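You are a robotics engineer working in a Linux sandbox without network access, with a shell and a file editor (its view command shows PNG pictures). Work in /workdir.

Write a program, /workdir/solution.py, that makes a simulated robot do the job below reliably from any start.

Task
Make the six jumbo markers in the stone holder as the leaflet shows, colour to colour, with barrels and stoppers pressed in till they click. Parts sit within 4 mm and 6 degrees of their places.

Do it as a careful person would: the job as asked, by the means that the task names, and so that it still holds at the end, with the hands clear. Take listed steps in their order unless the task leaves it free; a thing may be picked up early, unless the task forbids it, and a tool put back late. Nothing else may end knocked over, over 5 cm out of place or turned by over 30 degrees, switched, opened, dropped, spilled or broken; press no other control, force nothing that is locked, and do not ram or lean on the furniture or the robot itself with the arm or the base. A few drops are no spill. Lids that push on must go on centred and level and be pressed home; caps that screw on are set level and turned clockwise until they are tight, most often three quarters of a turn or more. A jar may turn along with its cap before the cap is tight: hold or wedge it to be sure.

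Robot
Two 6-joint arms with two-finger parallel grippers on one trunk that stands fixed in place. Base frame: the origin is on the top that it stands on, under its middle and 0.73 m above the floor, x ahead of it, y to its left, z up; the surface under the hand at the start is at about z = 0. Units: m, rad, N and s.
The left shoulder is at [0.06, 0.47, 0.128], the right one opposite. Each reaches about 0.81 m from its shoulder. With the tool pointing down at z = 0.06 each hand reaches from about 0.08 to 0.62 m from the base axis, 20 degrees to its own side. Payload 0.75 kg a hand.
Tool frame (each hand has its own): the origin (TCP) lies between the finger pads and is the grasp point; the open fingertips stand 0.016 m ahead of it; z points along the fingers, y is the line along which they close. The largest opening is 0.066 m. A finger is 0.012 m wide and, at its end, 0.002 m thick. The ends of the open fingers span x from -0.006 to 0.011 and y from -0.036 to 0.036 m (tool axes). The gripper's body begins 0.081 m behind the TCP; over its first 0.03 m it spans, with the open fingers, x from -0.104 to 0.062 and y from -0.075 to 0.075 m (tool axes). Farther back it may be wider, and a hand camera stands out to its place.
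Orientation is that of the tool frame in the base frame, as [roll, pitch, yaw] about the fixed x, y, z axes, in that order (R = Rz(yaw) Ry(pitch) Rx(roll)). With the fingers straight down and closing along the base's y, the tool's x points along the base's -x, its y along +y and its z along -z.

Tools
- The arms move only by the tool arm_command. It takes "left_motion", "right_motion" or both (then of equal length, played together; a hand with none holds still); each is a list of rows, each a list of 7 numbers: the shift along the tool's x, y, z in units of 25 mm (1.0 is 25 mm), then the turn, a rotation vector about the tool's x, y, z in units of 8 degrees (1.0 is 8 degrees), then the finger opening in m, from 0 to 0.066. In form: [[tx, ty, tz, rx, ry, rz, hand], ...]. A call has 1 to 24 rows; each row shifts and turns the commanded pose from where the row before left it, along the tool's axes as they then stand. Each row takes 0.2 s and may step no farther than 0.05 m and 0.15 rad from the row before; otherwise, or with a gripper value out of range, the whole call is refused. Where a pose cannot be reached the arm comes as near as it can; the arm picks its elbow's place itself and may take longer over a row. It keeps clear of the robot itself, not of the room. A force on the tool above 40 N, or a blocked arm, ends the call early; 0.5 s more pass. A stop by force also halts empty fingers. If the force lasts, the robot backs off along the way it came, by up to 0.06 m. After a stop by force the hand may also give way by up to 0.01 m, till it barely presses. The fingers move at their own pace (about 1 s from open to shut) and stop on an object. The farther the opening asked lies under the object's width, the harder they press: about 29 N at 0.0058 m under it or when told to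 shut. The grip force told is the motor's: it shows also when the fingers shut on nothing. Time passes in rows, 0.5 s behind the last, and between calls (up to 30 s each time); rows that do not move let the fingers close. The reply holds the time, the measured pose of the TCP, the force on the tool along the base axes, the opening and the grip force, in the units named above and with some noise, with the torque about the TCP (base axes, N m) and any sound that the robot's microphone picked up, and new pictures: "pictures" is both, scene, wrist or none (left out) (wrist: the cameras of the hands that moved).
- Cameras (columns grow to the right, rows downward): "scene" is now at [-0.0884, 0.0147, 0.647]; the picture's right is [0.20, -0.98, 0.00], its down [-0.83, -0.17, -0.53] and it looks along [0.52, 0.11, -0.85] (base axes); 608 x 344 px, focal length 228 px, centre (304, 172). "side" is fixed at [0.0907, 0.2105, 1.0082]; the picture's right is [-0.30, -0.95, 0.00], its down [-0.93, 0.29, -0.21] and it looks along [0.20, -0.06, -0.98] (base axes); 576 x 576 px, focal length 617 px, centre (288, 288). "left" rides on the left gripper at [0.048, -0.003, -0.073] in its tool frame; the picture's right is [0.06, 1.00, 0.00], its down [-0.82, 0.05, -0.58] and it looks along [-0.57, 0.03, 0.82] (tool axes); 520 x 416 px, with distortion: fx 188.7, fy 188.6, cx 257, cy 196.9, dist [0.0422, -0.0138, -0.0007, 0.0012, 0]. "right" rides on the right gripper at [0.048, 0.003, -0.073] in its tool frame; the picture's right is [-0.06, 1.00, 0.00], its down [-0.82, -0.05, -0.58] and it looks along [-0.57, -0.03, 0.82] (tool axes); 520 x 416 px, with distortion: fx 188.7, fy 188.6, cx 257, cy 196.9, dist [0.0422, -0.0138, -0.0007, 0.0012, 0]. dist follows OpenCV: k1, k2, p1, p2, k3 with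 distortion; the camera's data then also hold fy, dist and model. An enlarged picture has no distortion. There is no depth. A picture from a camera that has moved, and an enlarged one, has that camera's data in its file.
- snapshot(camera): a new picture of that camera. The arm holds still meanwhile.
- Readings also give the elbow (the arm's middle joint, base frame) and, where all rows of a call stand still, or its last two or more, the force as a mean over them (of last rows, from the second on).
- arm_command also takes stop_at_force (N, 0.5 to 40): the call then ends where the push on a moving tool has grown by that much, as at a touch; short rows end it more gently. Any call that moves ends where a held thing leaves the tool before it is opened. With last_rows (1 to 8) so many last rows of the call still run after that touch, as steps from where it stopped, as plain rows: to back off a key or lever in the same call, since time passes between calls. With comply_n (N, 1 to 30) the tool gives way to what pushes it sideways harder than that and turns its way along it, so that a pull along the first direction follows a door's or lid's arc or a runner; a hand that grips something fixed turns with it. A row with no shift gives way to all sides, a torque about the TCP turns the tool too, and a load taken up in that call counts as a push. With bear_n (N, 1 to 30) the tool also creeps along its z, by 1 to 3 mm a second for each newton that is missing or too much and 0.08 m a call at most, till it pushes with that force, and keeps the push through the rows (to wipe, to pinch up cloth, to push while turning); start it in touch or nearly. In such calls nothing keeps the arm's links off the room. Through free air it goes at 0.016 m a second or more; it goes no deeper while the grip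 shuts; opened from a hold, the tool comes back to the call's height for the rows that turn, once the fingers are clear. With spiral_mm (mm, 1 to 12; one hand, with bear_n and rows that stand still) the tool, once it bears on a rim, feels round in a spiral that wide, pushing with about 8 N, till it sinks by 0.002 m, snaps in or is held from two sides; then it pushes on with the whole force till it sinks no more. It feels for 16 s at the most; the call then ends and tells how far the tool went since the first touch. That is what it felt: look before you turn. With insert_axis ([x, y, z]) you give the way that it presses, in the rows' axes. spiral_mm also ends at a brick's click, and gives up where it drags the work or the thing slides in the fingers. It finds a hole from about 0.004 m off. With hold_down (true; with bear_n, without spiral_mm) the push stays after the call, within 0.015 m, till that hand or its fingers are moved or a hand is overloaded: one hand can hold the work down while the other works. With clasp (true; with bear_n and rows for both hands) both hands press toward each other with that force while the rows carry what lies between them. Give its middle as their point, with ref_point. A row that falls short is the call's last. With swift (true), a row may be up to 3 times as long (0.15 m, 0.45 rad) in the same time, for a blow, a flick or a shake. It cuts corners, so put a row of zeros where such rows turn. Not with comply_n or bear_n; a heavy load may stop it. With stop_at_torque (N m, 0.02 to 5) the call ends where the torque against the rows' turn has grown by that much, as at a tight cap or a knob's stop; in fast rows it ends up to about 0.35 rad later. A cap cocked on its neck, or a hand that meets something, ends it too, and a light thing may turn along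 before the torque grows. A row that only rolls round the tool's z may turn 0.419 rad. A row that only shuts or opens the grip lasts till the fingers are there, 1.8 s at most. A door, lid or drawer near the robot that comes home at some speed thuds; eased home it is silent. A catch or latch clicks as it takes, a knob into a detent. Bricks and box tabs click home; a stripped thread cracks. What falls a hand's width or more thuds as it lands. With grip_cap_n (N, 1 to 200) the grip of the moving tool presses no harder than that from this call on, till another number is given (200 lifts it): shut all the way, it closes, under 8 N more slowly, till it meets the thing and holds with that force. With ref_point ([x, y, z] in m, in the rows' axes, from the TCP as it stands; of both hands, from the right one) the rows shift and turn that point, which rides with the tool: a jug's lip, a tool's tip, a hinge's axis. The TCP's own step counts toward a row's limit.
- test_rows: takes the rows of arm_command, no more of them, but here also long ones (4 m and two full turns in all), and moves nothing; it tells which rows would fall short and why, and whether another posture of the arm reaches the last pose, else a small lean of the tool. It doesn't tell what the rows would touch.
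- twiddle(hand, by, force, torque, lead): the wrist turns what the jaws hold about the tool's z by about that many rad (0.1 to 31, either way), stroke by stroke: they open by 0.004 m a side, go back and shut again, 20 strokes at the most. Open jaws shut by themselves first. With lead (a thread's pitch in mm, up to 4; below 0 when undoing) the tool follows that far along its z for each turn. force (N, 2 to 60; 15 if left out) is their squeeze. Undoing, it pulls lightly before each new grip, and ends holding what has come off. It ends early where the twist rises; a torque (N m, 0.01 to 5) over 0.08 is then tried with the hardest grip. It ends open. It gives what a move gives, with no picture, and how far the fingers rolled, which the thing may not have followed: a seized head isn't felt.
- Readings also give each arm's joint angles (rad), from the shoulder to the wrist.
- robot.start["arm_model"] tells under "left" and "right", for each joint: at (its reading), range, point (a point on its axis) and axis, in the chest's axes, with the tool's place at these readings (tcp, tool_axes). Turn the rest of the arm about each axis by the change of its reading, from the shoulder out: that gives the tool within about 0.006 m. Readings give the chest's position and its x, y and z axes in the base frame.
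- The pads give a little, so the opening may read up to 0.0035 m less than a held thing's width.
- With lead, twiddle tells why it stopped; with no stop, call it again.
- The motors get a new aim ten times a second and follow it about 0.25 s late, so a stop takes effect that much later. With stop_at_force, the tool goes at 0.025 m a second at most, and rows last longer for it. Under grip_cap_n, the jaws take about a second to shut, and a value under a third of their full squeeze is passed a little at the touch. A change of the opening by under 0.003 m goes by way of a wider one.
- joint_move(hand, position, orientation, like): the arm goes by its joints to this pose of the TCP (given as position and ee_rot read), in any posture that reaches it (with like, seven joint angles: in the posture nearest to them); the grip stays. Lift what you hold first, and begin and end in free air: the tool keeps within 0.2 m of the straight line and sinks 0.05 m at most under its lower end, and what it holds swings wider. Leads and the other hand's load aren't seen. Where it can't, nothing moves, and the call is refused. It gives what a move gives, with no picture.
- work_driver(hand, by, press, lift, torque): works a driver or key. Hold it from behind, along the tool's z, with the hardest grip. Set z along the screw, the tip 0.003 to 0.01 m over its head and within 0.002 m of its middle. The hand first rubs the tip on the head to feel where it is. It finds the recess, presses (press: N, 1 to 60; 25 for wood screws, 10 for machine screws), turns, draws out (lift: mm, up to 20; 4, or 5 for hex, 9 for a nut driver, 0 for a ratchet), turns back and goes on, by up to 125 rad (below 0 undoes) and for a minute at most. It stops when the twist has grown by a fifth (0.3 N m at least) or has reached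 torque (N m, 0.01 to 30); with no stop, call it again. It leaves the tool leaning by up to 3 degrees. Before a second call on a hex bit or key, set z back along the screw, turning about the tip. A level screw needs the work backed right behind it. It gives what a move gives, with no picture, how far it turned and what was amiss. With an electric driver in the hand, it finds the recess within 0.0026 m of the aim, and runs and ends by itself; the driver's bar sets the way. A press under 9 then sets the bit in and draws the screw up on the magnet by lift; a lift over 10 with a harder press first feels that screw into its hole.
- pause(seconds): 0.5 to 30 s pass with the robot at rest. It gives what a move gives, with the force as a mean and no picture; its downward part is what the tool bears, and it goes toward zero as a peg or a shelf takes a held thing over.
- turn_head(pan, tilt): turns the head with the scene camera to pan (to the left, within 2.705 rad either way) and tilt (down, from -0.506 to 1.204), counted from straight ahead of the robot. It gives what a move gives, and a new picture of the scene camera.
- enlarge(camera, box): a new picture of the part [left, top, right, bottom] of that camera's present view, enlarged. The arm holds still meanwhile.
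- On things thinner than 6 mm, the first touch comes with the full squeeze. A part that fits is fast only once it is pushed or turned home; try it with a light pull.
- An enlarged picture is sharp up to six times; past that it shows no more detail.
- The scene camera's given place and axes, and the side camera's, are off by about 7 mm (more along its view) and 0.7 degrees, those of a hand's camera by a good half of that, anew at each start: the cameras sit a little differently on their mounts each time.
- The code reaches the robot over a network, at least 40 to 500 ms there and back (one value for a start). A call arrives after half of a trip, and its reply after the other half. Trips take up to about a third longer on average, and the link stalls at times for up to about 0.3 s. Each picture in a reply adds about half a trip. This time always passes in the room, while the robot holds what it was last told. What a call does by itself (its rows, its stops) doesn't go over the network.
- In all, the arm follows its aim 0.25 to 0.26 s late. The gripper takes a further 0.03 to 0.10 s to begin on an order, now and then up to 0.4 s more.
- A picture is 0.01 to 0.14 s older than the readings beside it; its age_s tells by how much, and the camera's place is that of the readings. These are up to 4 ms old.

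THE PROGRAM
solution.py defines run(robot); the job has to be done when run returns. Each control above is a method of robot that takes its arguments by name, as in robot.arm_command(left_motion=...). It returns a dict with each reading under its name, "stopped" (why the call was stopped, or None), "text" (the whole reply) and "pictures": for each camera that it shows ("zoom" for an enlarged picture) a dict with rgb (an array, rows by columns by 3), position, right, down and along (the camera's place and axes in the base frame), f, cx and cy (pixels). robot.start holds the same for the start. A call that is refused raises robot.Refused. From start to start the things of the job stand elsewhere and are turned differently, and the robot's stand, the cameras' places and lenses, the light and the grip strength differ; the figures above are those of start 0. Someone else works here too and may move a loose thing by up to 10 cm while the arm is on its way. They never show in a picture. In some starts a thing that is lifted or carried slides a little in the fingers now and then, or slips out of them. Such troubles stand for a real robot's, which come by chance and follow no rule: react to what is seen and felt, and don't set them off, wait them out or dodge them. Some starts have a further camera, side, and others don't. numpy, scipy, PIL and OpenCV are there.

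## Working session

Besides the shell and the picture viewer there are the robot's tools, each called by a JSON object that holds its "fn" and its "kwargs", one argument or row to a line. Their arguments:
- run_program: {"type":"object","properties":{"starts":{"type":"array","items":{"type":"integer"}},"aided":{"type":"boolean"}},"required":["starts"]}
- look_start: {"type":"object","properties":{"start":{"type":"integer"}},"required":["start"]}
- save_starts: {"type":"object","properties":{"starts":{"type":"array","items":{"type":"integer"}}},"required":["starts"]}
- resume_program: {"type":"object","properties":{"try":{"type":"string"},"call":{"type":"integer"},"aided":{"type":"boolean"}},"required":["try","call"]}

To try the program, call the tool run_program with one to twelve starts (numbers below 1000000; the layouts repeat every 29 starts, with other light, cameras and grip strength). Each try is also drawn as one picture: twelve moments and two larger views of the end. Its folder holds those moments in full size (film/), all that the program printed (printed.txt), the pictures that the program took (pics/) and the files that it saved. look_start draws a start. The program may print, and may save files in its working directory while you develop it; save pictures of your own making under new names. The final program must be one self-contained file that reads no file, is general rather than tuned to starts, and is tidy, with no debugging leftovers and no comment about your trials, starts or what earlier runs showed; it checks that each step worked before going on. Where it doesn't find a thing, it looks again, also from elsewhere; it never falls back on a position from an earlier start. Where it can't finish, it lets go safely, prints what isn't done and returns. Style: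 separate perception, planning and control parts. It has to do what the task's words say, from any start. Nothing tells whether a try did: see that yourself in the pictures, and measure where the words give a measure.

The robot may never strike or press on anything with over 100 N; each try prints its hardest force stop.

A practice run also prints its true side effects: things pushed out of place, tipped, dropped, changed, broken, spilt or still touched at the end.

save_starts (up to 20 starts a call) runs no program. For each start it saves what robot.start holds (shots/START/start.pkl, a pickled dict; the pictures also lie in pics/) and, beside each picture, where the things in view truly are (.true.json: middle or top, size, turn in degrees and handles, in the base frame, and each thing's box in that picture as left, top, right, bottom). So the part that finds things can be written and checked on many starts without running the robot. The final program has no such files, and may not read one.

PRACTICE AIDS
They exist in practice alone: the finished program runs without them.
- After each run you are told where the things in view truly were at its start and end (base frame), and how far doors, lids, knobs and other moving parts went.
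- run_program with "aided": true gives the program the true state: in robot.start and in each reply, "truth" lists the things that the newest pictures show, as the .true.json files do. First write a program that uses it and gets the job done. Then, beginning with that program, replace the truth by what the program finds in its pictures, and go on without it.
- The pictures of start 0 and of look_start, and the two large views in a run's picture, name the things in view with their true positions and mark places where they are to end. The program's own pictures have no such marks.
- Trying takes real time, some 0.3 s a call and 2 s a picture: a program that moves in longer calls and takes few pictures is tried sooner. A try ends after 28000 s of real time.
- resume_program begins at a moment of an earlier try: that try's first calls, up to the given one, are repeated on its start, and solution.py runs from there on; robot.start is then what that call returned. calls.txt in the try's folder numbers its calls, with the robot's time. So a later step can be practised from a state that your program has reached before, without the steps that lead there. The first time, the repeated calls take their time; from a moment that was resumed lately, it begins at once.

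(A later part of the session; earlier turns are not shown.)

{"fn": "run_program", "kwargs": {
  "starts": [2024,2025,2026,2027,2028,2029,2030,2031,2032,2033,2036,2039]
}}

```text
start 2024: the program ran to its end; ended at 1075 s after 831 calls; force stops 0; side effects: none; picture: runs/027_start2024/film.png
truly, at the start (base frame, m): stone marker holder middle [0.216, 0.083, 0.02], turned 5.0 degrees; red ink core middle [0.308, -0.27, 0.047], turned -111.0 degrees; orange ink core middle [0.353, -0.287, 0.047], turned -111.0 degrees; yellow ink core middle [0.343, -0.18, 0.047], turned -111.0 degrees; green ink core middle [0.37, -0.242, 0.047], turned -111.0 degrees; blue ink core middle [0.326, -0.225, 0.047], turned -111.0 degrees; purple ink core middle [0.388, -0.198, 0.047], turned -111.0 degrees; red marker barrel middle [0.22, 0.279, 0.071], turned -119.0 degrees; red end stopper middle [0.334, -0.046, 0.011], turned 89.0 degrees; orange marker barrel middle [0.201, 0.344, 0.071], turned -119.0 degrees; orange end stopper middle [0.165, -0.005, 0.011], turned -27.0 degrees; yellow marker barrel middle [0.197, 0.237, 0.071], turned -119.0 degrees; yellow end stopper middle [0.325, -0.001, 0.011], turned -90.0 degrees; green marker barrel middle [0.155, 0.26, 0.071], turned -119.0 degrees; green end stopper middle [0.155, -0.219, 0.011], turned -58.0 degrees; blue marker barrel middle [0.243, 0.321, 0.071], turned -119.0 degrees
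truly, at the end (base frame, m): stone marker holder middle [0.216, 0.083, 0.02], turned 5.0 degrees; red ink core middle [0.111, 0.074, 0.087], turned -83.0 degrees; orange ink core middle [0.153, 0.077, 0.087], turned -34.0 degrees; yellow ink core middle [0.196, 0.082, 0.087], turned -47.0 degrees; green ink core middle [0.238, 0.085, 0.087], turned -129.0 degrees; blue ink core middle [0.279, 0.087, 0.087], turned -54.0 degrees; purple ink core middle [0.321, 0.091, 0.087], turned -45.0 degrees; red marker barrel middle [0.112, 0.074, 0.075], turned -168.0 degrees; red end stopper middle [0.112, 0.073, 0.142], turned 75.0 degrees; orange marker barrel middle [0.154, 0.078, 0.075], turned 165.0 degrees; orange end stopper middle [0.154, 0.078, 0.142], turned -53.0 degrees; yellow marker barrel middle [0.195, 0.082, 0.075], turned 159.0 degrees; yellow end stopper middle [0.195, 0.082, 0.142], turned -18.0 degrees; green marker barrel middle [0.237, 0.085, 0.075], turned -153.0 degrees; green end stopper middle [0.237, 0.085, 0.142], turned 6.0 degrees; blue marker barrel middle [0.279, 0.088, 0.075], turned 160.0 degrees
All six markers are made.

start 2025: the program ran to its end; ended at 1766 s after 1042 calls; force stops 0; side effects: none; picture: runs/027_start2025/film.png
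truly, at the start (base frame, m): stone marker holder middle [0.195, 0.139, 0.02], turned 164.0 degrees; red ink core middle [0.347, -0.153, 0.047], turned -90.0 degrees; orange ink core middle [0.395, -0.153, 0.047], turned -90.0 degrees; yellow ink core middle [0.347, -0.057, 0.047], turned -90.0 degrees; green ink core middle [0.395, -0.105, 0.047], turned -90.0 degrees; blue ink core middle [0.347, -0.105, 0.047], turned -90.0 degrees; purple ink core middle [0.395, -0.057, 0.047], turned -90.0 degrees; red marker barrel middle [0.294, 0.387, 0.071], turned -81.0 degrees; red end stopper middle [0.462, -0.175, 0.011], turned 168.0 degrees; orange marker barrel middle [0.239, 0.427, 0.071], turned -78.0 degrees; orange end stopper middle [0.284, 0.059, 0.01], turned -11.0 degrees; yellow marker barrel middle [0.301, 0.34, 0.071], turned -81.0 degrees; yellow end stopper middle [0.329, 0.017, 0.011], turned -24.0 degrees; green marker barrel middle [0.253, 0.332, 0.071], turned -81.0 degrees; green end stopper middle [0.286, -0.211, 0.011], turned 92.0 degrees; blue marker barrel middle [0.286, 0.435, 0.071], turned -81.0 degrees
truly, at the end (base frame, m): stone marker holder middle [0.195, 0.139, 0.02], turned 164.0 degrees; red ink core middle [0.296, 0.11, 0.087], turned -102.0 degrees; orange ink core middle [0.256, 0.122, 0.087], turned -31.0 degrees; yellow ink core middle [0.216, 0.133, 0.087], turned -86.0 degrees; green ink core middle [0.176, 0.146, 0.087], turned -91.0 degrees; blue ink core middle [0.136, 0.157, 0.087], turned -91.0 degrees; purple ink core middle [0.095, 0.168, 0.087], turned -106.0 degrees; red marker barrel middle [0.296, 0.11, 0.075], turned -153.0 degrees; red end stopper middle [0.296, 0.11, 0.142], turned 136.0 degrees; orange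 marker barrel middle [0.256, 0.122, 0.075], turned -125.0 degrees; orange end stopper middle [0.256, 0.122, 0.142], turned -64.0 degrees; yellow marker barrel middle [0.215, 0.133, 0.075], turned -138.0 degrees; yellow end stopper middle [0.215, 0.133, 0.142], turned -43.0 degrees; green marker barrel middle [0.175, 0.146, 0.075], turned -75.0 degrees; green end stopper middle [0.176, 0.146, 0.142], turned 27.0 degrees; blue marker barrel middle [0.135, 0.157, 0.075], turned -138.0 degrees
there is no way to take the orange stopper where it seems to be; looking again
there is no way to take the orange stopper where it seems to be; looking again
there is no way to take the orange stopper where it seems to be; looking again
the right hand met something on its way down; looking again
All six markers are made.

start 2026: the program ran to its end; ended at 1730 s after 1117 calls; force stops 0; side effects: none; picture: runs/027_start2026/film.png
truly, at the start (base frame, m): stone marker holder middle [0.295, 0.176, 0.02], turned -73.0 degrees; red ink core middle [0.333, -0.201, 0.047], turned -89.0 degrees; orange ink core middle [0.381, -0.2, 0.047], turned -89.0 degrees; yellow ink core middle [0.331, -0.105, 0.047], turned -89.0 degrees; green ink core middle [0.38, -0.152, 0.047], turned -89.0 degrees; blue ink core middle [0.332, -0.153, 0.047], turned -89.0 degrees; purple ink core middle [0.379, -0.104, 0.047], turned -89.0 degrees; red marker barrel middle [0.322, 0.409, 0.071], turned -98.0 degrees; red end stopper middle [0.449, -0.085, 0.011], turned 120.0 degrees; orange marker barrel middle [0.281, 0.463, 0.071], turned -98.0 degrees; orange end stopper middle [0.318, 0.005, 0.011], turned -90.0 degrees; yellow marker barrel middle [0.316, 0.362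, 0.071], turned -98.0 degrees; yellow end stopper middle [0.205, -0.046, 0.011], turned -113.0 degrees; green marker barrel middle [0.268, 0.368, 0.071], turned -98.0 degrees; green end stopper middle [0.449, -0.212, 0.009], turned -98.0 degrees; blue marker barrel middle [0.329, 0.457, 0.071], turned -98.0 degrees
truly, at the end (base frame, m): stone marker holder middle [0.295, 0.176, 0.02], turned -73.0 degrees; red ink core middle [0.265, 0.276, 0.087], turned -74.0 degrees; orange ink core middle [0.277, 0.236, 0.087], turned -39.0 degrees; yellow ink core middle [0.288, 0.196, 0.087], turned -62.0 degrees; green ink core middle [0.3, 0.155, 0.087], turned -115.0 degrees; blue ink core middle [0.314, 0.115, 0.087], turned -108.0 degrees; purple ink core middle [0.325, 0.075, 0.087], turned -79.0 degrees; red marker barrel middle [0.264, 0.276, 0.075], turned -125.0 degrees; red end stopper middle [0.264, 0.276, 0.142], turned 141.0 degrees; orange marker barrel middle [0.277, 0.236, 0.075], turned -177.0 degrees; orange end stopper middle [0.277, 0.236, 0.142], turned -178.0 degrees; yellow marker barrel middle [0.288, 0.196, 0.075], turned -160.0 degrees; yellow end stopper middle [0.288, 0.196, 0.142], turned -107.0 degrees; green marker barrel middle [0.3, 0.156, 0.075], turned -27.0 degrees; green end stopper middle [0.299, 0.155, 0.142], turned 82.0 degrees; blue marker barrel middle [0.313, 0.116, 0.075], turned -27.0 degrees
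the green stopper is not where it was; looking again
there is no way to take the green stopper where it seems to be; looking again
there is no way to take the green stopper where it seems to be; looking again
there is no way to take the green stopper where it seems to be; looking again
there is no way to take the green stopper where it seems to be; looking again
there is no way to take the green stopper where it seems to be; looking again
there is no way to take the green stopper where it seems to be; looking again
there is no way to take the green stopper where it seems to be; looking again
there is no way to take the green stopper where it seems to be; looking again
there is no way to take the green stopper where it seems to be; looking again
there is no way to take the green stopper where it seems to be; looking again
there is no way to take the green stopper where it seems to be; looking again
All six markers are made.

start 2027: the program ran to its end; ended at 1113 s after 910 calls; force stops 0; side effects: none; picture: runs/027_start2027/film.png
truly, at the start (base frame, m): stone marker holder middle [0.173, 0.182, 0.02], turned 148.0 degrees; red ink core middle [0.348, -0.122, 0.047], turned -84.0 degrees; orange ink core middle [0.395, -0.118, 0.047], turned -84.0 degrees; yellow ink core middle [0.338, -0.027, 0.047], turned -84.0 degrees; green ink core middle [0.391, -0.07, 0.047], turned -84.0 degrees; blue ink core middle [0.343, -0.074, 0.047], turned -84.0 degrees; purple ink core middle [0.386, -0.022, 0.047], turned -84.0 degrees; red marker barrel middle [0.406, 0.329, 0.071], turned -85.0 degrees; red end stopper middle [0.414, 0.045, 0.011], turned -43.0 degrees; orange marker barrel middle [0.354, 0.373, 0.071], turned -85.0 degrees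; orange end stopper middle [0.367, 0.121, 0.011], turned 104.0 degrees; yellow marker barrel middle [0.411, 0.282, 0.071], turned -85.0 degrees; yellow end stopper middle [0.46, -0.163, 0.011], turned -51.0 degrees; green marker barrel middle [0.363, 0.277, 0.071], turned -85.0 degrees; green end stopper middle [0.18, 0.046, 0.011], turned 77.0 degrees; blue marker barrel middle [0.402, 0.377, 0.071], turned -85.0 degrees
truly, at the end (base frame, m): stone marker holder middle [0.173, 0.182, 0.02], turned 148.0 degrees; red ink core middle [0.263, 0.126, 0.087], turned -38.0 degrees; orange ink core middle [0.226, 0.147, 0.087], turned -83.0 degrees; yellow ink core middle [0.191, 0.171, 0.087], turned -96.0 degrees; green ink core middle [0.155, 0.193, 0.087], turned -79.0 degrees; blue ink core middle [0.118, 0.214, 0.087], turned -100.0 degrees; purple ink core middle [0.083, 0.237, 0.087], turned -123.0 degrees; red marker barrel middle [0.262, 0.126, 0.075], turned -142.0 degrees; red end stopper middle [0.262, 0.126, 0.142], turned -43.0 degrees; orange marker barrel middle [0.226, 0.148, 0.075], turned -119.0 degrees; orange end stopper middle [0.226, 0.148, 0.142], turned 83.0 degrees; yellow marker barrel middle [0.191, 0.171, 0.075], turned -129.0 degrees; yellow end stopper middle [0.191, 0.172, 0.142], turned -74.0 degrees; green marker barrel middle [0.155, 0.192, 0.075], turned -90.0 degrees; green end stopper middle [0.155, 0.192, 0.142], turned 47.0 degrees; blue marker barrel middle [0.119, 0.214, 0.075], turned -139.0 degrees
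All six markers are made.

start 2028: the program ran to its end; ended at 1052 s after 928 calls; force stops 0; side effects: none; picture: runs/027_start2028/film.png
truly, at the start (base frame, m): stone marker holder middle [0.136, 0.221, 0.02], turned -157.0 degrees; red ink core middle [0.346, -0.164, 0.047], turned -93.0 degrees; orange ink core middle [0.393, -0.167, 0.047], turned -93.0 degrees; yellow ink core middle [0.35, -0.069, 0.047], turned -93.0 degrees; green ink core middle [0.396, -0.119, 0.047], turned -93.0 degrees; blue ink core middle [0.348, -0.116, 0.047], turned -93.0 degrees; purple ink core middle [0.398, -0.071, 0.047], turned -93.0 degrees; red marker barrel middle [0.332, 0.41, 0.071], turned -119.0 degrees; red end stopper middle [0.354, -0.002, 0.011], turned -31.0 degrees; orange marker barrel middle [0.314, 0.475, 0.071], turned -119.0 degrees; orange end stopper middle [0.407, 0.218, 0.011], turned -55.0 degrees; yellow marker barrel middle [0.308, 0.368, 0.071], turned -119.0 degrees; yellow end stopper middle [0.275, 0.073, 0.011], turned -66.0 degrees; green marker barrel middle [0.267, 0.392, 0.071], turned -119.0 degrees; green end stopper middle [0.196, -0.145, 0.011], turned -93.0 degrees; blue marker barrel middle [0.355, 0.452, 0.071], turned -119.0 degrees
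truly, at the end (base frame, m): stone marker holder middle [0.136, 0.22, 0.02], turned -157.0 degrees; red ink core middle [0.232, 0.261, 0.087], turned -23.0 degrees; orange ink core middle [0.195, 0.245, 0.087], turned -80.0 degrees; yellow ink core middle [0.156, 0.228, 0.087], turned -91.0 degrees; green ink core middle [0.116, 0.213, 0.087], turned -127.0 degrees; blue ink core middle [0.078, 0.196, 0.087], turned -101.0 degrees; purple ink core middle [0.039, 0.179, 0.087], turned -119.0 degrees; red marker barrel middle [0.233, 0.261, 0.075], turned -138.0 degrees; red end stopper middle [0.233, 0.261, 0.142], turned -42.0 degrees; orange marker barrel middle [0.194, 0.244, 0.075], turned -110.0 degrees; orange end stopper middle [0.195, 0.244, 0.142], turned -76.0 degrees; yellow marker barrel middle [0.155, 0.228, 0.075], turned -96.0 degrees; yellow end stopper middle [0.156, 0.228, 0.142], turned -56.0 degrees; green marker barrel middle [0.116, 0.212, 0.075], turned -134.0 degrees; green end stopper middle [0.116, 0.212, 0.142], turned -106.0 degrees; blue marker barrel middle [0.078, 0.196, 0.075], turned -134.0 degrees
All six markers are made.

start 2029: the program ran to its end; ended at 1100 s after 866 calls; force stops 0; side effects: none; picture: runs/027_start2029/film.png
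truly, at the start (base frame, m): stone marker holder middle [0.183, 0.022, 0.02], turned -86.0 degrees; red ink core middle [0.316, -0.303, 0.047], turned -87.0 degrees; orange ink core middle [0.364, -0.301, 0.047], turned -87.0 degrees; yellow ink core middle [0.311, -0.207, 0.047], turned -87.0 degrees; green ink core middle [0.361, -0.253, 0.047], turned -87.0 degrees; blue ink core middle [0.313, -0.255, 0.047], turned -87.0 degrees; purple ink core middle [0.359, -0.205, 0.047], turned -87.0 degrees; red marker barrel middle [0.228, 0.256, 0.071], turned -117.0 degrees; red end stopper middle [0.463, -0.333, 0.011], turned 45.0 degrees; orange marker barrel middle [0.207, 0.321, 0.071], turned -117.0 degrees; orange end stopper middle [0.43, 0.056, 0.011], turned -85.0 degrees; yellow marker barrel middle [0.206, 0.213, 0.071], turned -117.0 degrees; yellow end stopper middle [0.366, -0.129, 0.011], turned -19.0 degrees; green marker barrel middle [0.163, 0.235, 0.071], turned -117.0 degrees; green end stopper middle [0.181, -0.245, 0.011], turned -44.0 degrees; blue marker barrel middle [0.25, 0.299, 0.071], turned -117.0 degrees
truly, at the end (base frame, m): stone marker holder middle [0.183, 0.022, 0.02], turned -86.0 degrees; red ink core middle [0.176, 0.125, 0.087], turned 2.0 degrees; orange ink core middle [0.177, 0.085, 0.087], turned -84.0 degrees; yellow ink core middle [0.182, 0.042, 0.087], turned -31.0 degrees; green ink core middle [0.185, 0.002, 0.087], turned -76.0 degrees; blue ink core middle [0.186, -0.041, 0.087], turned -80.0 degrees; purple ink core middle [0.191, -0.083, 0.087], turned -23.0 degrees; red marker barrel middle [0.176, 0.126, 0.075], turned -156.0 degrees; red end stopper middle [0.176, 0.126, 0.142], turned 63.0 degrees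; orange marker barrel middle [0.179, 0.085, 0.075], turned -9.0 degrees; orange end stopper middle [0.178, 0.085, 0.142], turned -162.0 degrees; yellow marker barrel middle [0.182, 0.043, 0.075], turned 178.0 degrees; yellow end stopper middle [0.182, 0.043, 0.142], turned -25.0 degrees; green marker barrel middle [0.185, 0.001, 0.075], turned -91.0 degrees; green end stopper middle [0.185, 0.002, 0.142], turned 28.0 degrees; blue marker barrel middle [0.187, -0.041, 0.075], turned 180.0 degrees
the orange stopper is not where it was; looking again
All six markers are made.

start 2030: the program ran to its end; ended at 1105 s after 986 calls; force stops 0; side effects: none; picture: runs/027_start2030/film.png
truly, at the start (base frame, m): stone marker holder middle [0.286, 0.15, 0.02], turned -90.0 degrees; red ink core middle [0.362, -0.176, 0.047], turned -90.0 degrees; orange ink core middle [0.41, -0.176, 0.047], turned -90.0 degrees; yellow ink core middle [0.362, -0.08, 0.047], turned -90.0 degrees; green ink core middle [0.41, -0.128, 0.047], turned -90.0 degrees; blue ink core middle [0.362, -0.128, 0.047], turned -90.0 degrees; purple ink core middle [0.41, -0.08, 0.047], turned -90.0 degrees; red marker barrel middle [0.353, 0.429, 0.071], turned -70.0 degrees; red end stopper middle [0.277, -0.04, 0.011], turned -147.0 degrees; orange marker barrel middle [0.292, 0.458, 0.071], turned -70.0 degrees; orange end stopper middle [0.178, 0.013, 0.011], turned -59.0 degrees; yellow marker barrel middle [0.369, 0.383, 0.071], turned -70.0 degrees; yellow end stopper middle [0.218, 0.039, 0.011], turned -107.0 degrees; green marker barrel middle [0.324, 0.367, 0.071], turned -70.0 degrees; green end stopper middle [0.358, 0.07, 0.011], turned -52.0 degrees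; blue marker barrel middle [0.337, 0.474, 0.071], turned -70.0 degrees
truly, at the end (base frame, m): stone marker holder middle [0.286, 0.15, 0.02], turned -90.0 degrees; red ink core middle [0.285, 0.256, 0.087], turned -66.0 degrees; orange ink core middle [0.286, 0.213, 0.087], turned -57.0 degrees; yellow ink core middle [0.285, 0.171, 0.087], turned -58.0 degrees; green ink core middle [0.285, 0.129, 0.087], turned -117.0 degrees; blue ink core middle [0.285, 0.087, 0.087], turned -106.0 degrees; purple ink core middle [0.286, 0.044, 0.087], turned -82.0 degrees; red marker barrel middle [0.286, 0.255, 0.075], turned -131.0 degrees; red end stopper middle [0.286, 0.255, 0.142], turned 73.0 degrees; orange marker barrel middle [0.286, 0.213, 0.075], turned -13.0 degrees; orange end stopper middle [0.285, 0.213, 0.142], turned -64.0 degrees; yellow marker barrel middle [0.286, 0.171, 0.075], turned -39.0 degrees; yellow end stopper middle [0.286, 0.17, 0.142], turned -148.0 degrees; green marker barrel middle [0.286, 0.129, 0.075], turned 39.0 degrees; green end stopper middle [0.286, 0.129, 0.142], turned 11.0 degrees; blue marker barrel middle [0.286, 0.087, 0.075], turned -139.0 degrees
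All six markers are made.

start 2031: the program ran to its end; ended at 1049 s after 878 calls; force stops 0; side effects: none; picture: runs/027_start2031/film.png
truly, at the start (base frame, m): stone marker holder middle [0.313, 0.058, 0.02], turned -84.0 degrees; red ink core middle [0.347, -0.253, 0.047], turned -90.0 degrees; orange ink core middle [0.395, -0.253, 0.047], turned -90.0 degrees; yellow ink core middle [0.347, -0.157, 0.047], turned -90.0 degrees; green ink core middle [0.395, -0.205, 0.047], turned -90.0 degrees; blue ink core middle [0.347, -0.205, 0.047], turned -90.0 degrees; purple ink core middle [0.395, -0.157, 0.047], turned -90.0 degrees; red marker barrel middle [0.282, 0.298, 0.071], turned -93.0 degrees; red end stopper middle [0.211, -0.174, 0.011], turned 16.0 degrees; orange marker barrel middle [0.237, 0.349, 0.071], turned -93.0 degrees; orange end stopper middle [0.219, 0.095, 0.011], turned -173.0 degrees; yellow marker barrel middle [0.279, 0.25, 0.071], turned -93.0 degrees; yellow end stopper middle [0.402, -0.101, 0.011], turned -89.0 degrees; green marker barrel middle [0.231, 0.253, 0.071], turned -93.0 degrees; green end stopper middle [0.333, -0.299, 0.011], turned -158.0 degrees; blue marker barrel middle [0.285, 0.346, 0.071], turned -93.0 degrees
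truly, at the end (base frame, m): stone marker holder middle [0.313, 0.058, 0.02], turned -84.0 degrees; red ink core middle [0.303, 0.162, 0.087], turned -110.0 degrees; orange ink core middle [0.307, 0.121, 0.087], turned -98.0 degrees; yellow ink core middle [0.311, 0.078, 0.087], turned -34.0 degrees; green ink core middle [0.315, 0.037, 0.087], turned -110.0 degrees; blue ink core middle [0.32, -0.005, 0.087], turned -51.0 degrees; purple ink core middle [0.326, -0.047, 0.087], turned -58.0 degrees; red marker barrel middle [0.302, 0.162, 0.075], turned -144.0 degrees; red end stopper middle [0.303, 0.163, 0.142], turned 92.0 degrees; orange marker barrel middle [0.306, 0.12, 0.075], turned -4.0 degrees; orange end stopper middle [0.306, 0.12, 0.142], turned 177.0 degrees; yellow marker barrel middle [0.311, 0.078, 0.075], turned -130.0 degrees; yellow end stopper middle [0.311, 0.078, 0.142], turned -106.0 degrees; green marker barrel middle [0.316, 0.037, 0.075], turned -78.0 degrees; green end stopper middle [0.316, 0.037, 0.142], turned -180.0 degrees; blue marker barrel middle [0.32, -0.005, 0.075], turned -126.0 degrees
All six markers are made.

start 2032: the program ran to its end; ended at 1020 s after 933 calls; force stops 0; side effects: none; picture: runs/027_start2032/film.png
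truly, at the start (base frame, m): stone marker holder middle [0.206, 0.063, 0.02], turned -77.0 degrees; red ink core middle [0.313, -0.298, 0.047], turned -91.0 degrees; orange ink core middle [0.361, -0.299, 0.047], turned -91.0 degrees; yellow ink core middle [0.314, -0.202, 0.047], turned -91.0 degrees; green ink core middle [0.362, -0.251, 0.047], turned -91.0 degrees; blue ink core middle [0.314, -0.25, 0.047], turned -91.0 degrees; purple ink core middle [0.362, -0.203, 0.047], turned -91.0 degrees; red marker barrel middle [0.248, 0.336, 0.071], turned -119.0 degrees; red end stopper middle [0.385, -0.044, 0.011], turned -111.0 degrees; orange marker barrel middle [0.229, 0.401, 0.071], turned -119.0 degrees; orange end stopper middle [0.331, -0.166, 0.011], turned -106.0 degrees; yellow marker barrel middle [0.225, 0.294, 0.071], turned -119.0 degrees; yellow end stopper middle [0.346, -0.022, 0.011], turned 18.0 degrees; green marker barrel middle [0.183, 0.317, 0.071], turned -119.0 degrees; green end stopper middle [0.478, -0.307, 0.011], turned 165.0 degrees; blue marker barrel middle [0.272, 0.378, 0.071], turned -119.0 degrees
truly, at the end (base frame, m): stone marker holder middle [0.207, 0.063, 0.02], turned -77.0 degrees; red ink core middle [0.182, 0.165, 0.087], turned -91.0 degrees; orange ink core middle [0.193, 0.125, 0.087], turned -80.0 degrees; yellow ink core middle [0.202, 0.084, 0.087], turned -22.0 degrees; green ink core middle [0.212, 0.043, 0.087], turned -85.0 degrees; blue ink core middle [0.22, 0.003, 0.087], turned -47.0 degrees; purple ink core middle [0.229, -0.038, 0.087], turned -47.0 degrees; red marker barrel middle [0.183, 0.166, 0.075], turned -159.0 degrees; red end stopper middle [0.183, 0.165, 0.142], turned -133.0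 degrees; orange marker barrel middle [0.192, 0.125, 0.075], turned -28.0 degrees; orange end stopper middle [0.192, 0.125, 0.142], turned 61.0 degrees; yellow marker barrel middle [0.202, 0.084, 0.075], turned -16.0 degrees; yellow end stopper middle [0.202, 0.084, 0.142], turned 28.0 degrees; green marker barrel middle [0.212, 0.043, 0.075], turned 172.0 degrees; green end stopper middle [0.212, 0.044, 0.142], turned -101.0 degrees; blue marker barrel middle [0.221, 0.002, 0.075], turned 160.0 degrees
All six markers are made.

start 2033: the program ran to its end; ended at 1199 s after 911 calls; force stops 0; side effects: none; picture: runs/027_start2033/film.png
truly, at the start (base frame, m): stone marker holder middle [0.23, 0.14, 0.02], turned 168.0 degrees; red ink core middle [0.27, -0.228, 0.047], turned -85.0 degrees; orange ink core middle [0.318, -0.224, 0.047], turned -85.0 degrees; yellow ink core middle [0.263, -0.132, 0.047], turned -85.0 degrees; green ink core middle [0.314, -0.176, 0.047], turned -85.0 degrees; blue ink core middle [0.267, -0.18, 0.047], turned -85.0 degrees; purple ink core middle [0.31, -0.128, 0.047], turned -85.0 degrees; red marker barrel middle [0.285, 0.355, 0.071], turned -56.0 degrees; red end stopper middle [0.342, -0.088, 0.011], turned -66.0 degrees; orange marker barrel middle [0.219, 0.368, 0.071], turned -56.0 degrees; orange end stopper middle [0.442, -0.192, 0.011], turned -147.0 degrees; yellow marker barrel middle [0.312, 0.315, 0.071], turned -56.0 degrees; yellow end stopper middle [0.368, 0.005, 0.011], turned 110.0 degrees; green marker barrel middle [0.272, 0.288, 0.071], turned -56.0 degrees; green end stopper middle [0.216, -0.03, 0.011], turned 18.0 degrees; blue marker barrel middle [0.259, 0.395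, 0.071], turned -56.0 degrees
truly, at the end (base frame, m): stone marker holder middle [0.23, 0.14, 0.02], turned 168.0 degrees; red ink core middle [0.334, 0.117, 0.087], turned -38.0 degrees; orange ink core middle [0.292, 0.127, 0.087], turned -118.0 degrees; yellow ink core middle [0.251, 0.134, 0.087], turned -55.0 degrees; green ink core middle [0.21, 0.144, 0.087], turned -108.0 degrees; blue ink core middle [0.168, 0.154, 0.087], turned -85.0 degrees; purple ink core middle [0.128, 0.16, 0.087], turned -86.0 degrees; red marker barrel middle [0.333, 0.118, 0.075], turned -43.0 degrees; red end stopper middle [0.333, 0.117, 0.142], turned -90.0 degrees; orange marker barrel middle [0.292, 0.127, 0.075], turned -82.0 degrees; orange end stopper middle [0.291, 0.128, 0.142], turned -29.0 degrees; yellow marker barrel middle [0.251, 0.135, 0.075], turned -55.0 degrees; yellow end stopper middle [0.251, 0.135, 0.142], turned 96.0 degrees; green marker barrel middle [0.209, 0.144, 0.075], turned -68.0 degrees; green end stopper middle [0.209, 0.144, 0.142], turned 68.0 degrees; blue marker barrel middle [0.168, 0.153, 0.075], turned -91.0 degrees
the left hand met something on its way down; looking again
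All six markers are made.

start 2036: the program ran to its end; ended at 1173 s after 976 calls; force stops 0; side effects: none; picture: runs/027_start2036/film.png
truly, at the start (base frame, m): stone marker holder middle [0.285, 0.157, 0.02], turned -95.0 degrees; red ink core middle [0.347, -0.153, 0.047], turned -90.0 degrees; orange ink core middle [0.395, -0.153, 0.047], turned -90.0 degrees; yellow ink core middle [0.347, -0.057, 0.047], turned -90.0 degrees; green ink core middle [0.395, -0.105, 0.047], turned -90.0 degrees; blue ink core middle [0.347, -0.105, 0.047], turned -90.0 degrees; purple ink core middle [0.395, -0.057, 0.047], turned -90.0 degrees; red marker barrel middle [0.398, 0.437, 0.071], turned -96.0 degrees; red end stopper middle [0.189, -0.085, 0.011], turned 60.0 degrees; orange marker barrel middle [0.355, 0.489, 0.071], turned -96.0 degrees; orange end stopper middle [0.456, -0.117, 0.011], turned 135.0 degrees; yellow marker barrel middle [0.393, 0.389, 0.071], turned -96.0 degrees; yellow end stopper middle [0.183, 0.084, 0.011], turned -47.0 degrees; green marker barrel middle [0.345, 0.394, 0.071], turned -96.0 degrees; green end stopper middle [0.212, -0.217, 0.011], turned 57.0 degrees; blue marker barrel middle [0.403, 0.484, 0.071], turned -96.0 degrees
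truly, at the end (base frame, m): stone marker holder middle [0.285, 0.157, 0.02], turned -95.0 degrees; red ink core middle [0.295, 0.262, 0.087], turned -46.0 degrees; orange ink core middle [0.291, 0.219, 0.087], turned -59.0 degrees; yellow ink core middle [0.287, 0.177, 0.087], turned -54.0 degrees; green ink core middle [0.283, 0.137, 0.087], turned -114.0 degrees; blue ink core middle [0.281, 0.095, 0.087], turned -89.0 degrees; purple ink core middle [0.278, 0.053, 0.087], turned -86.0 degrees; red marker barrel middle [0.294, 0.262, 0.075], turned -125.0 degrees; red end stopper middle [0.294, 0.262, 0.142], turned 67.0 degrees; orange marker barrel middle [0.291, 0.22, 0.075], turned -44.0 degrees; orange end stopper middle [0.291, 0.22, 0.142], turned -158.0 degrees; yellow marker barrel middle [0.287, 0.178, 0.075], turned -44.0 degrees; yellow end stopper middle [0.287, 0.177, 0.142], turned -72.0 degrees; green marker barrel middle [0.284, 0.137, 0.075], turned -56.0 degrees; green end stopper middle [0.284, 0.138, 0.142], turned 138.0 degrees; blue marker barrel middle [0.28, 0.095, 0.075], turned -57.0 degrees
All six markers are made.

start 2039: the program ran to its end; ended at 3470 s after 3208 calls; force stops 0; side effects: none; picture: runs/027_start2039/film.png
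truly, at the start (base frame, m): stone marker holder middle [0.283, 0.05, 0.02], turned -90.0 degrees; red ink core middle [0.284, -0.25, 0.047], turned -87.0 degrees; orange ink core middle [0.332, -0.248, 0.047], turned -87.0 degrees; yellow ink core middle [0.278, -0.154, 0.047], turned -87.0 degrees; green ink core middle [0.329, -0.2, 0.047], turned -87.0 degrees; blue ink core middle [0.281, -0.202, 0.047], turned -87.0 degrees; purple ink core middle [0.326, -0.152, 0.047], turned -87.0 degrees; red marker barrel middle [0.196, 0.308, 0.071], turned -127.0 degrees; red end stopper middle [0.208, -0.022, 0.011], turned -105.0 degrees; orange marker barrel middle [0.187, 0.375, 0.071], turned -127.0 degrees; orange end stopper middle [0.256, -0.313, 0.011], turned -33.0 degrees; yellow marker barrel middle [0.167, 0.27, 0.071], turned -127.0 degrees; yellow end stopper middle [0.347, -0.063, 0.011], turned -105.0 degrees; green marker barrel middle [0.129, 0.299, 0.071], turned -127.0 degrees; green end stopper middle [0.406, 0.03, 0.011], turned -20.0 degrees; blue marker barrel middle [0.225, 0.346, 0.071], turned -127.0 degrees
truly, at the end (base frame, m): stone marker holder middle [0.269, 0.053, 0.02], turned -84.0 degrees; red ink core middle [0.26, 0.157, 0.087], turned -102.0 degrees; orange ink core middle [0.331, -0.249, 0.047], turned -87.0 degrees; yellow ink core middle [0.268, 0.074, 0.087], turned -25.0 degrees; green ink core middle [0.272, 0.033, 0.087], turned -27.0 degrees; blue ink core middle [0.276, -0.01, 0.087], turned -56.0 degrees; purple ink core middle [0.278, -0.052, 0.087], turned -53.0 degrees; red marker barrel middle [0.259, 0.157, 0.075], turned -141.0 degrees; red end stopper middle [0.259, 0.157, 0.142], turned -132.0 degrees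; orange marker barrel middle [0.263, 0.116, 0.075], turned -133.0 degrees; orange end stopper middle [0.256, -0.313, 0.011], turned -33.0 degrees; yellow marker barrel middle [0.267, 0.074, 0.075], turned -33.0 degrees; yellow end stopper middle [0.267, 0.074, 0.142], turned 179.0 degrees; green marker barrel middle [0.272, 0.032, 0.075], turned -131.0 degrees; green end stopper middle [0.272, 0.031, 0.142], turned -24.0 degrees; blue marker barrel middle [0.276, -0.01, 0.075], turned -137.0 degrees
the barrel rack is not where it was; looking again
there is no way to take the purple stopper where it seems to be; looking again
there is no way to take the purple stopper where it seems to be; looking again
there is no way to take the purple stopper where it seems to be; looking again
Not fitted: orange barrel, orange ink core, orange stopper
```

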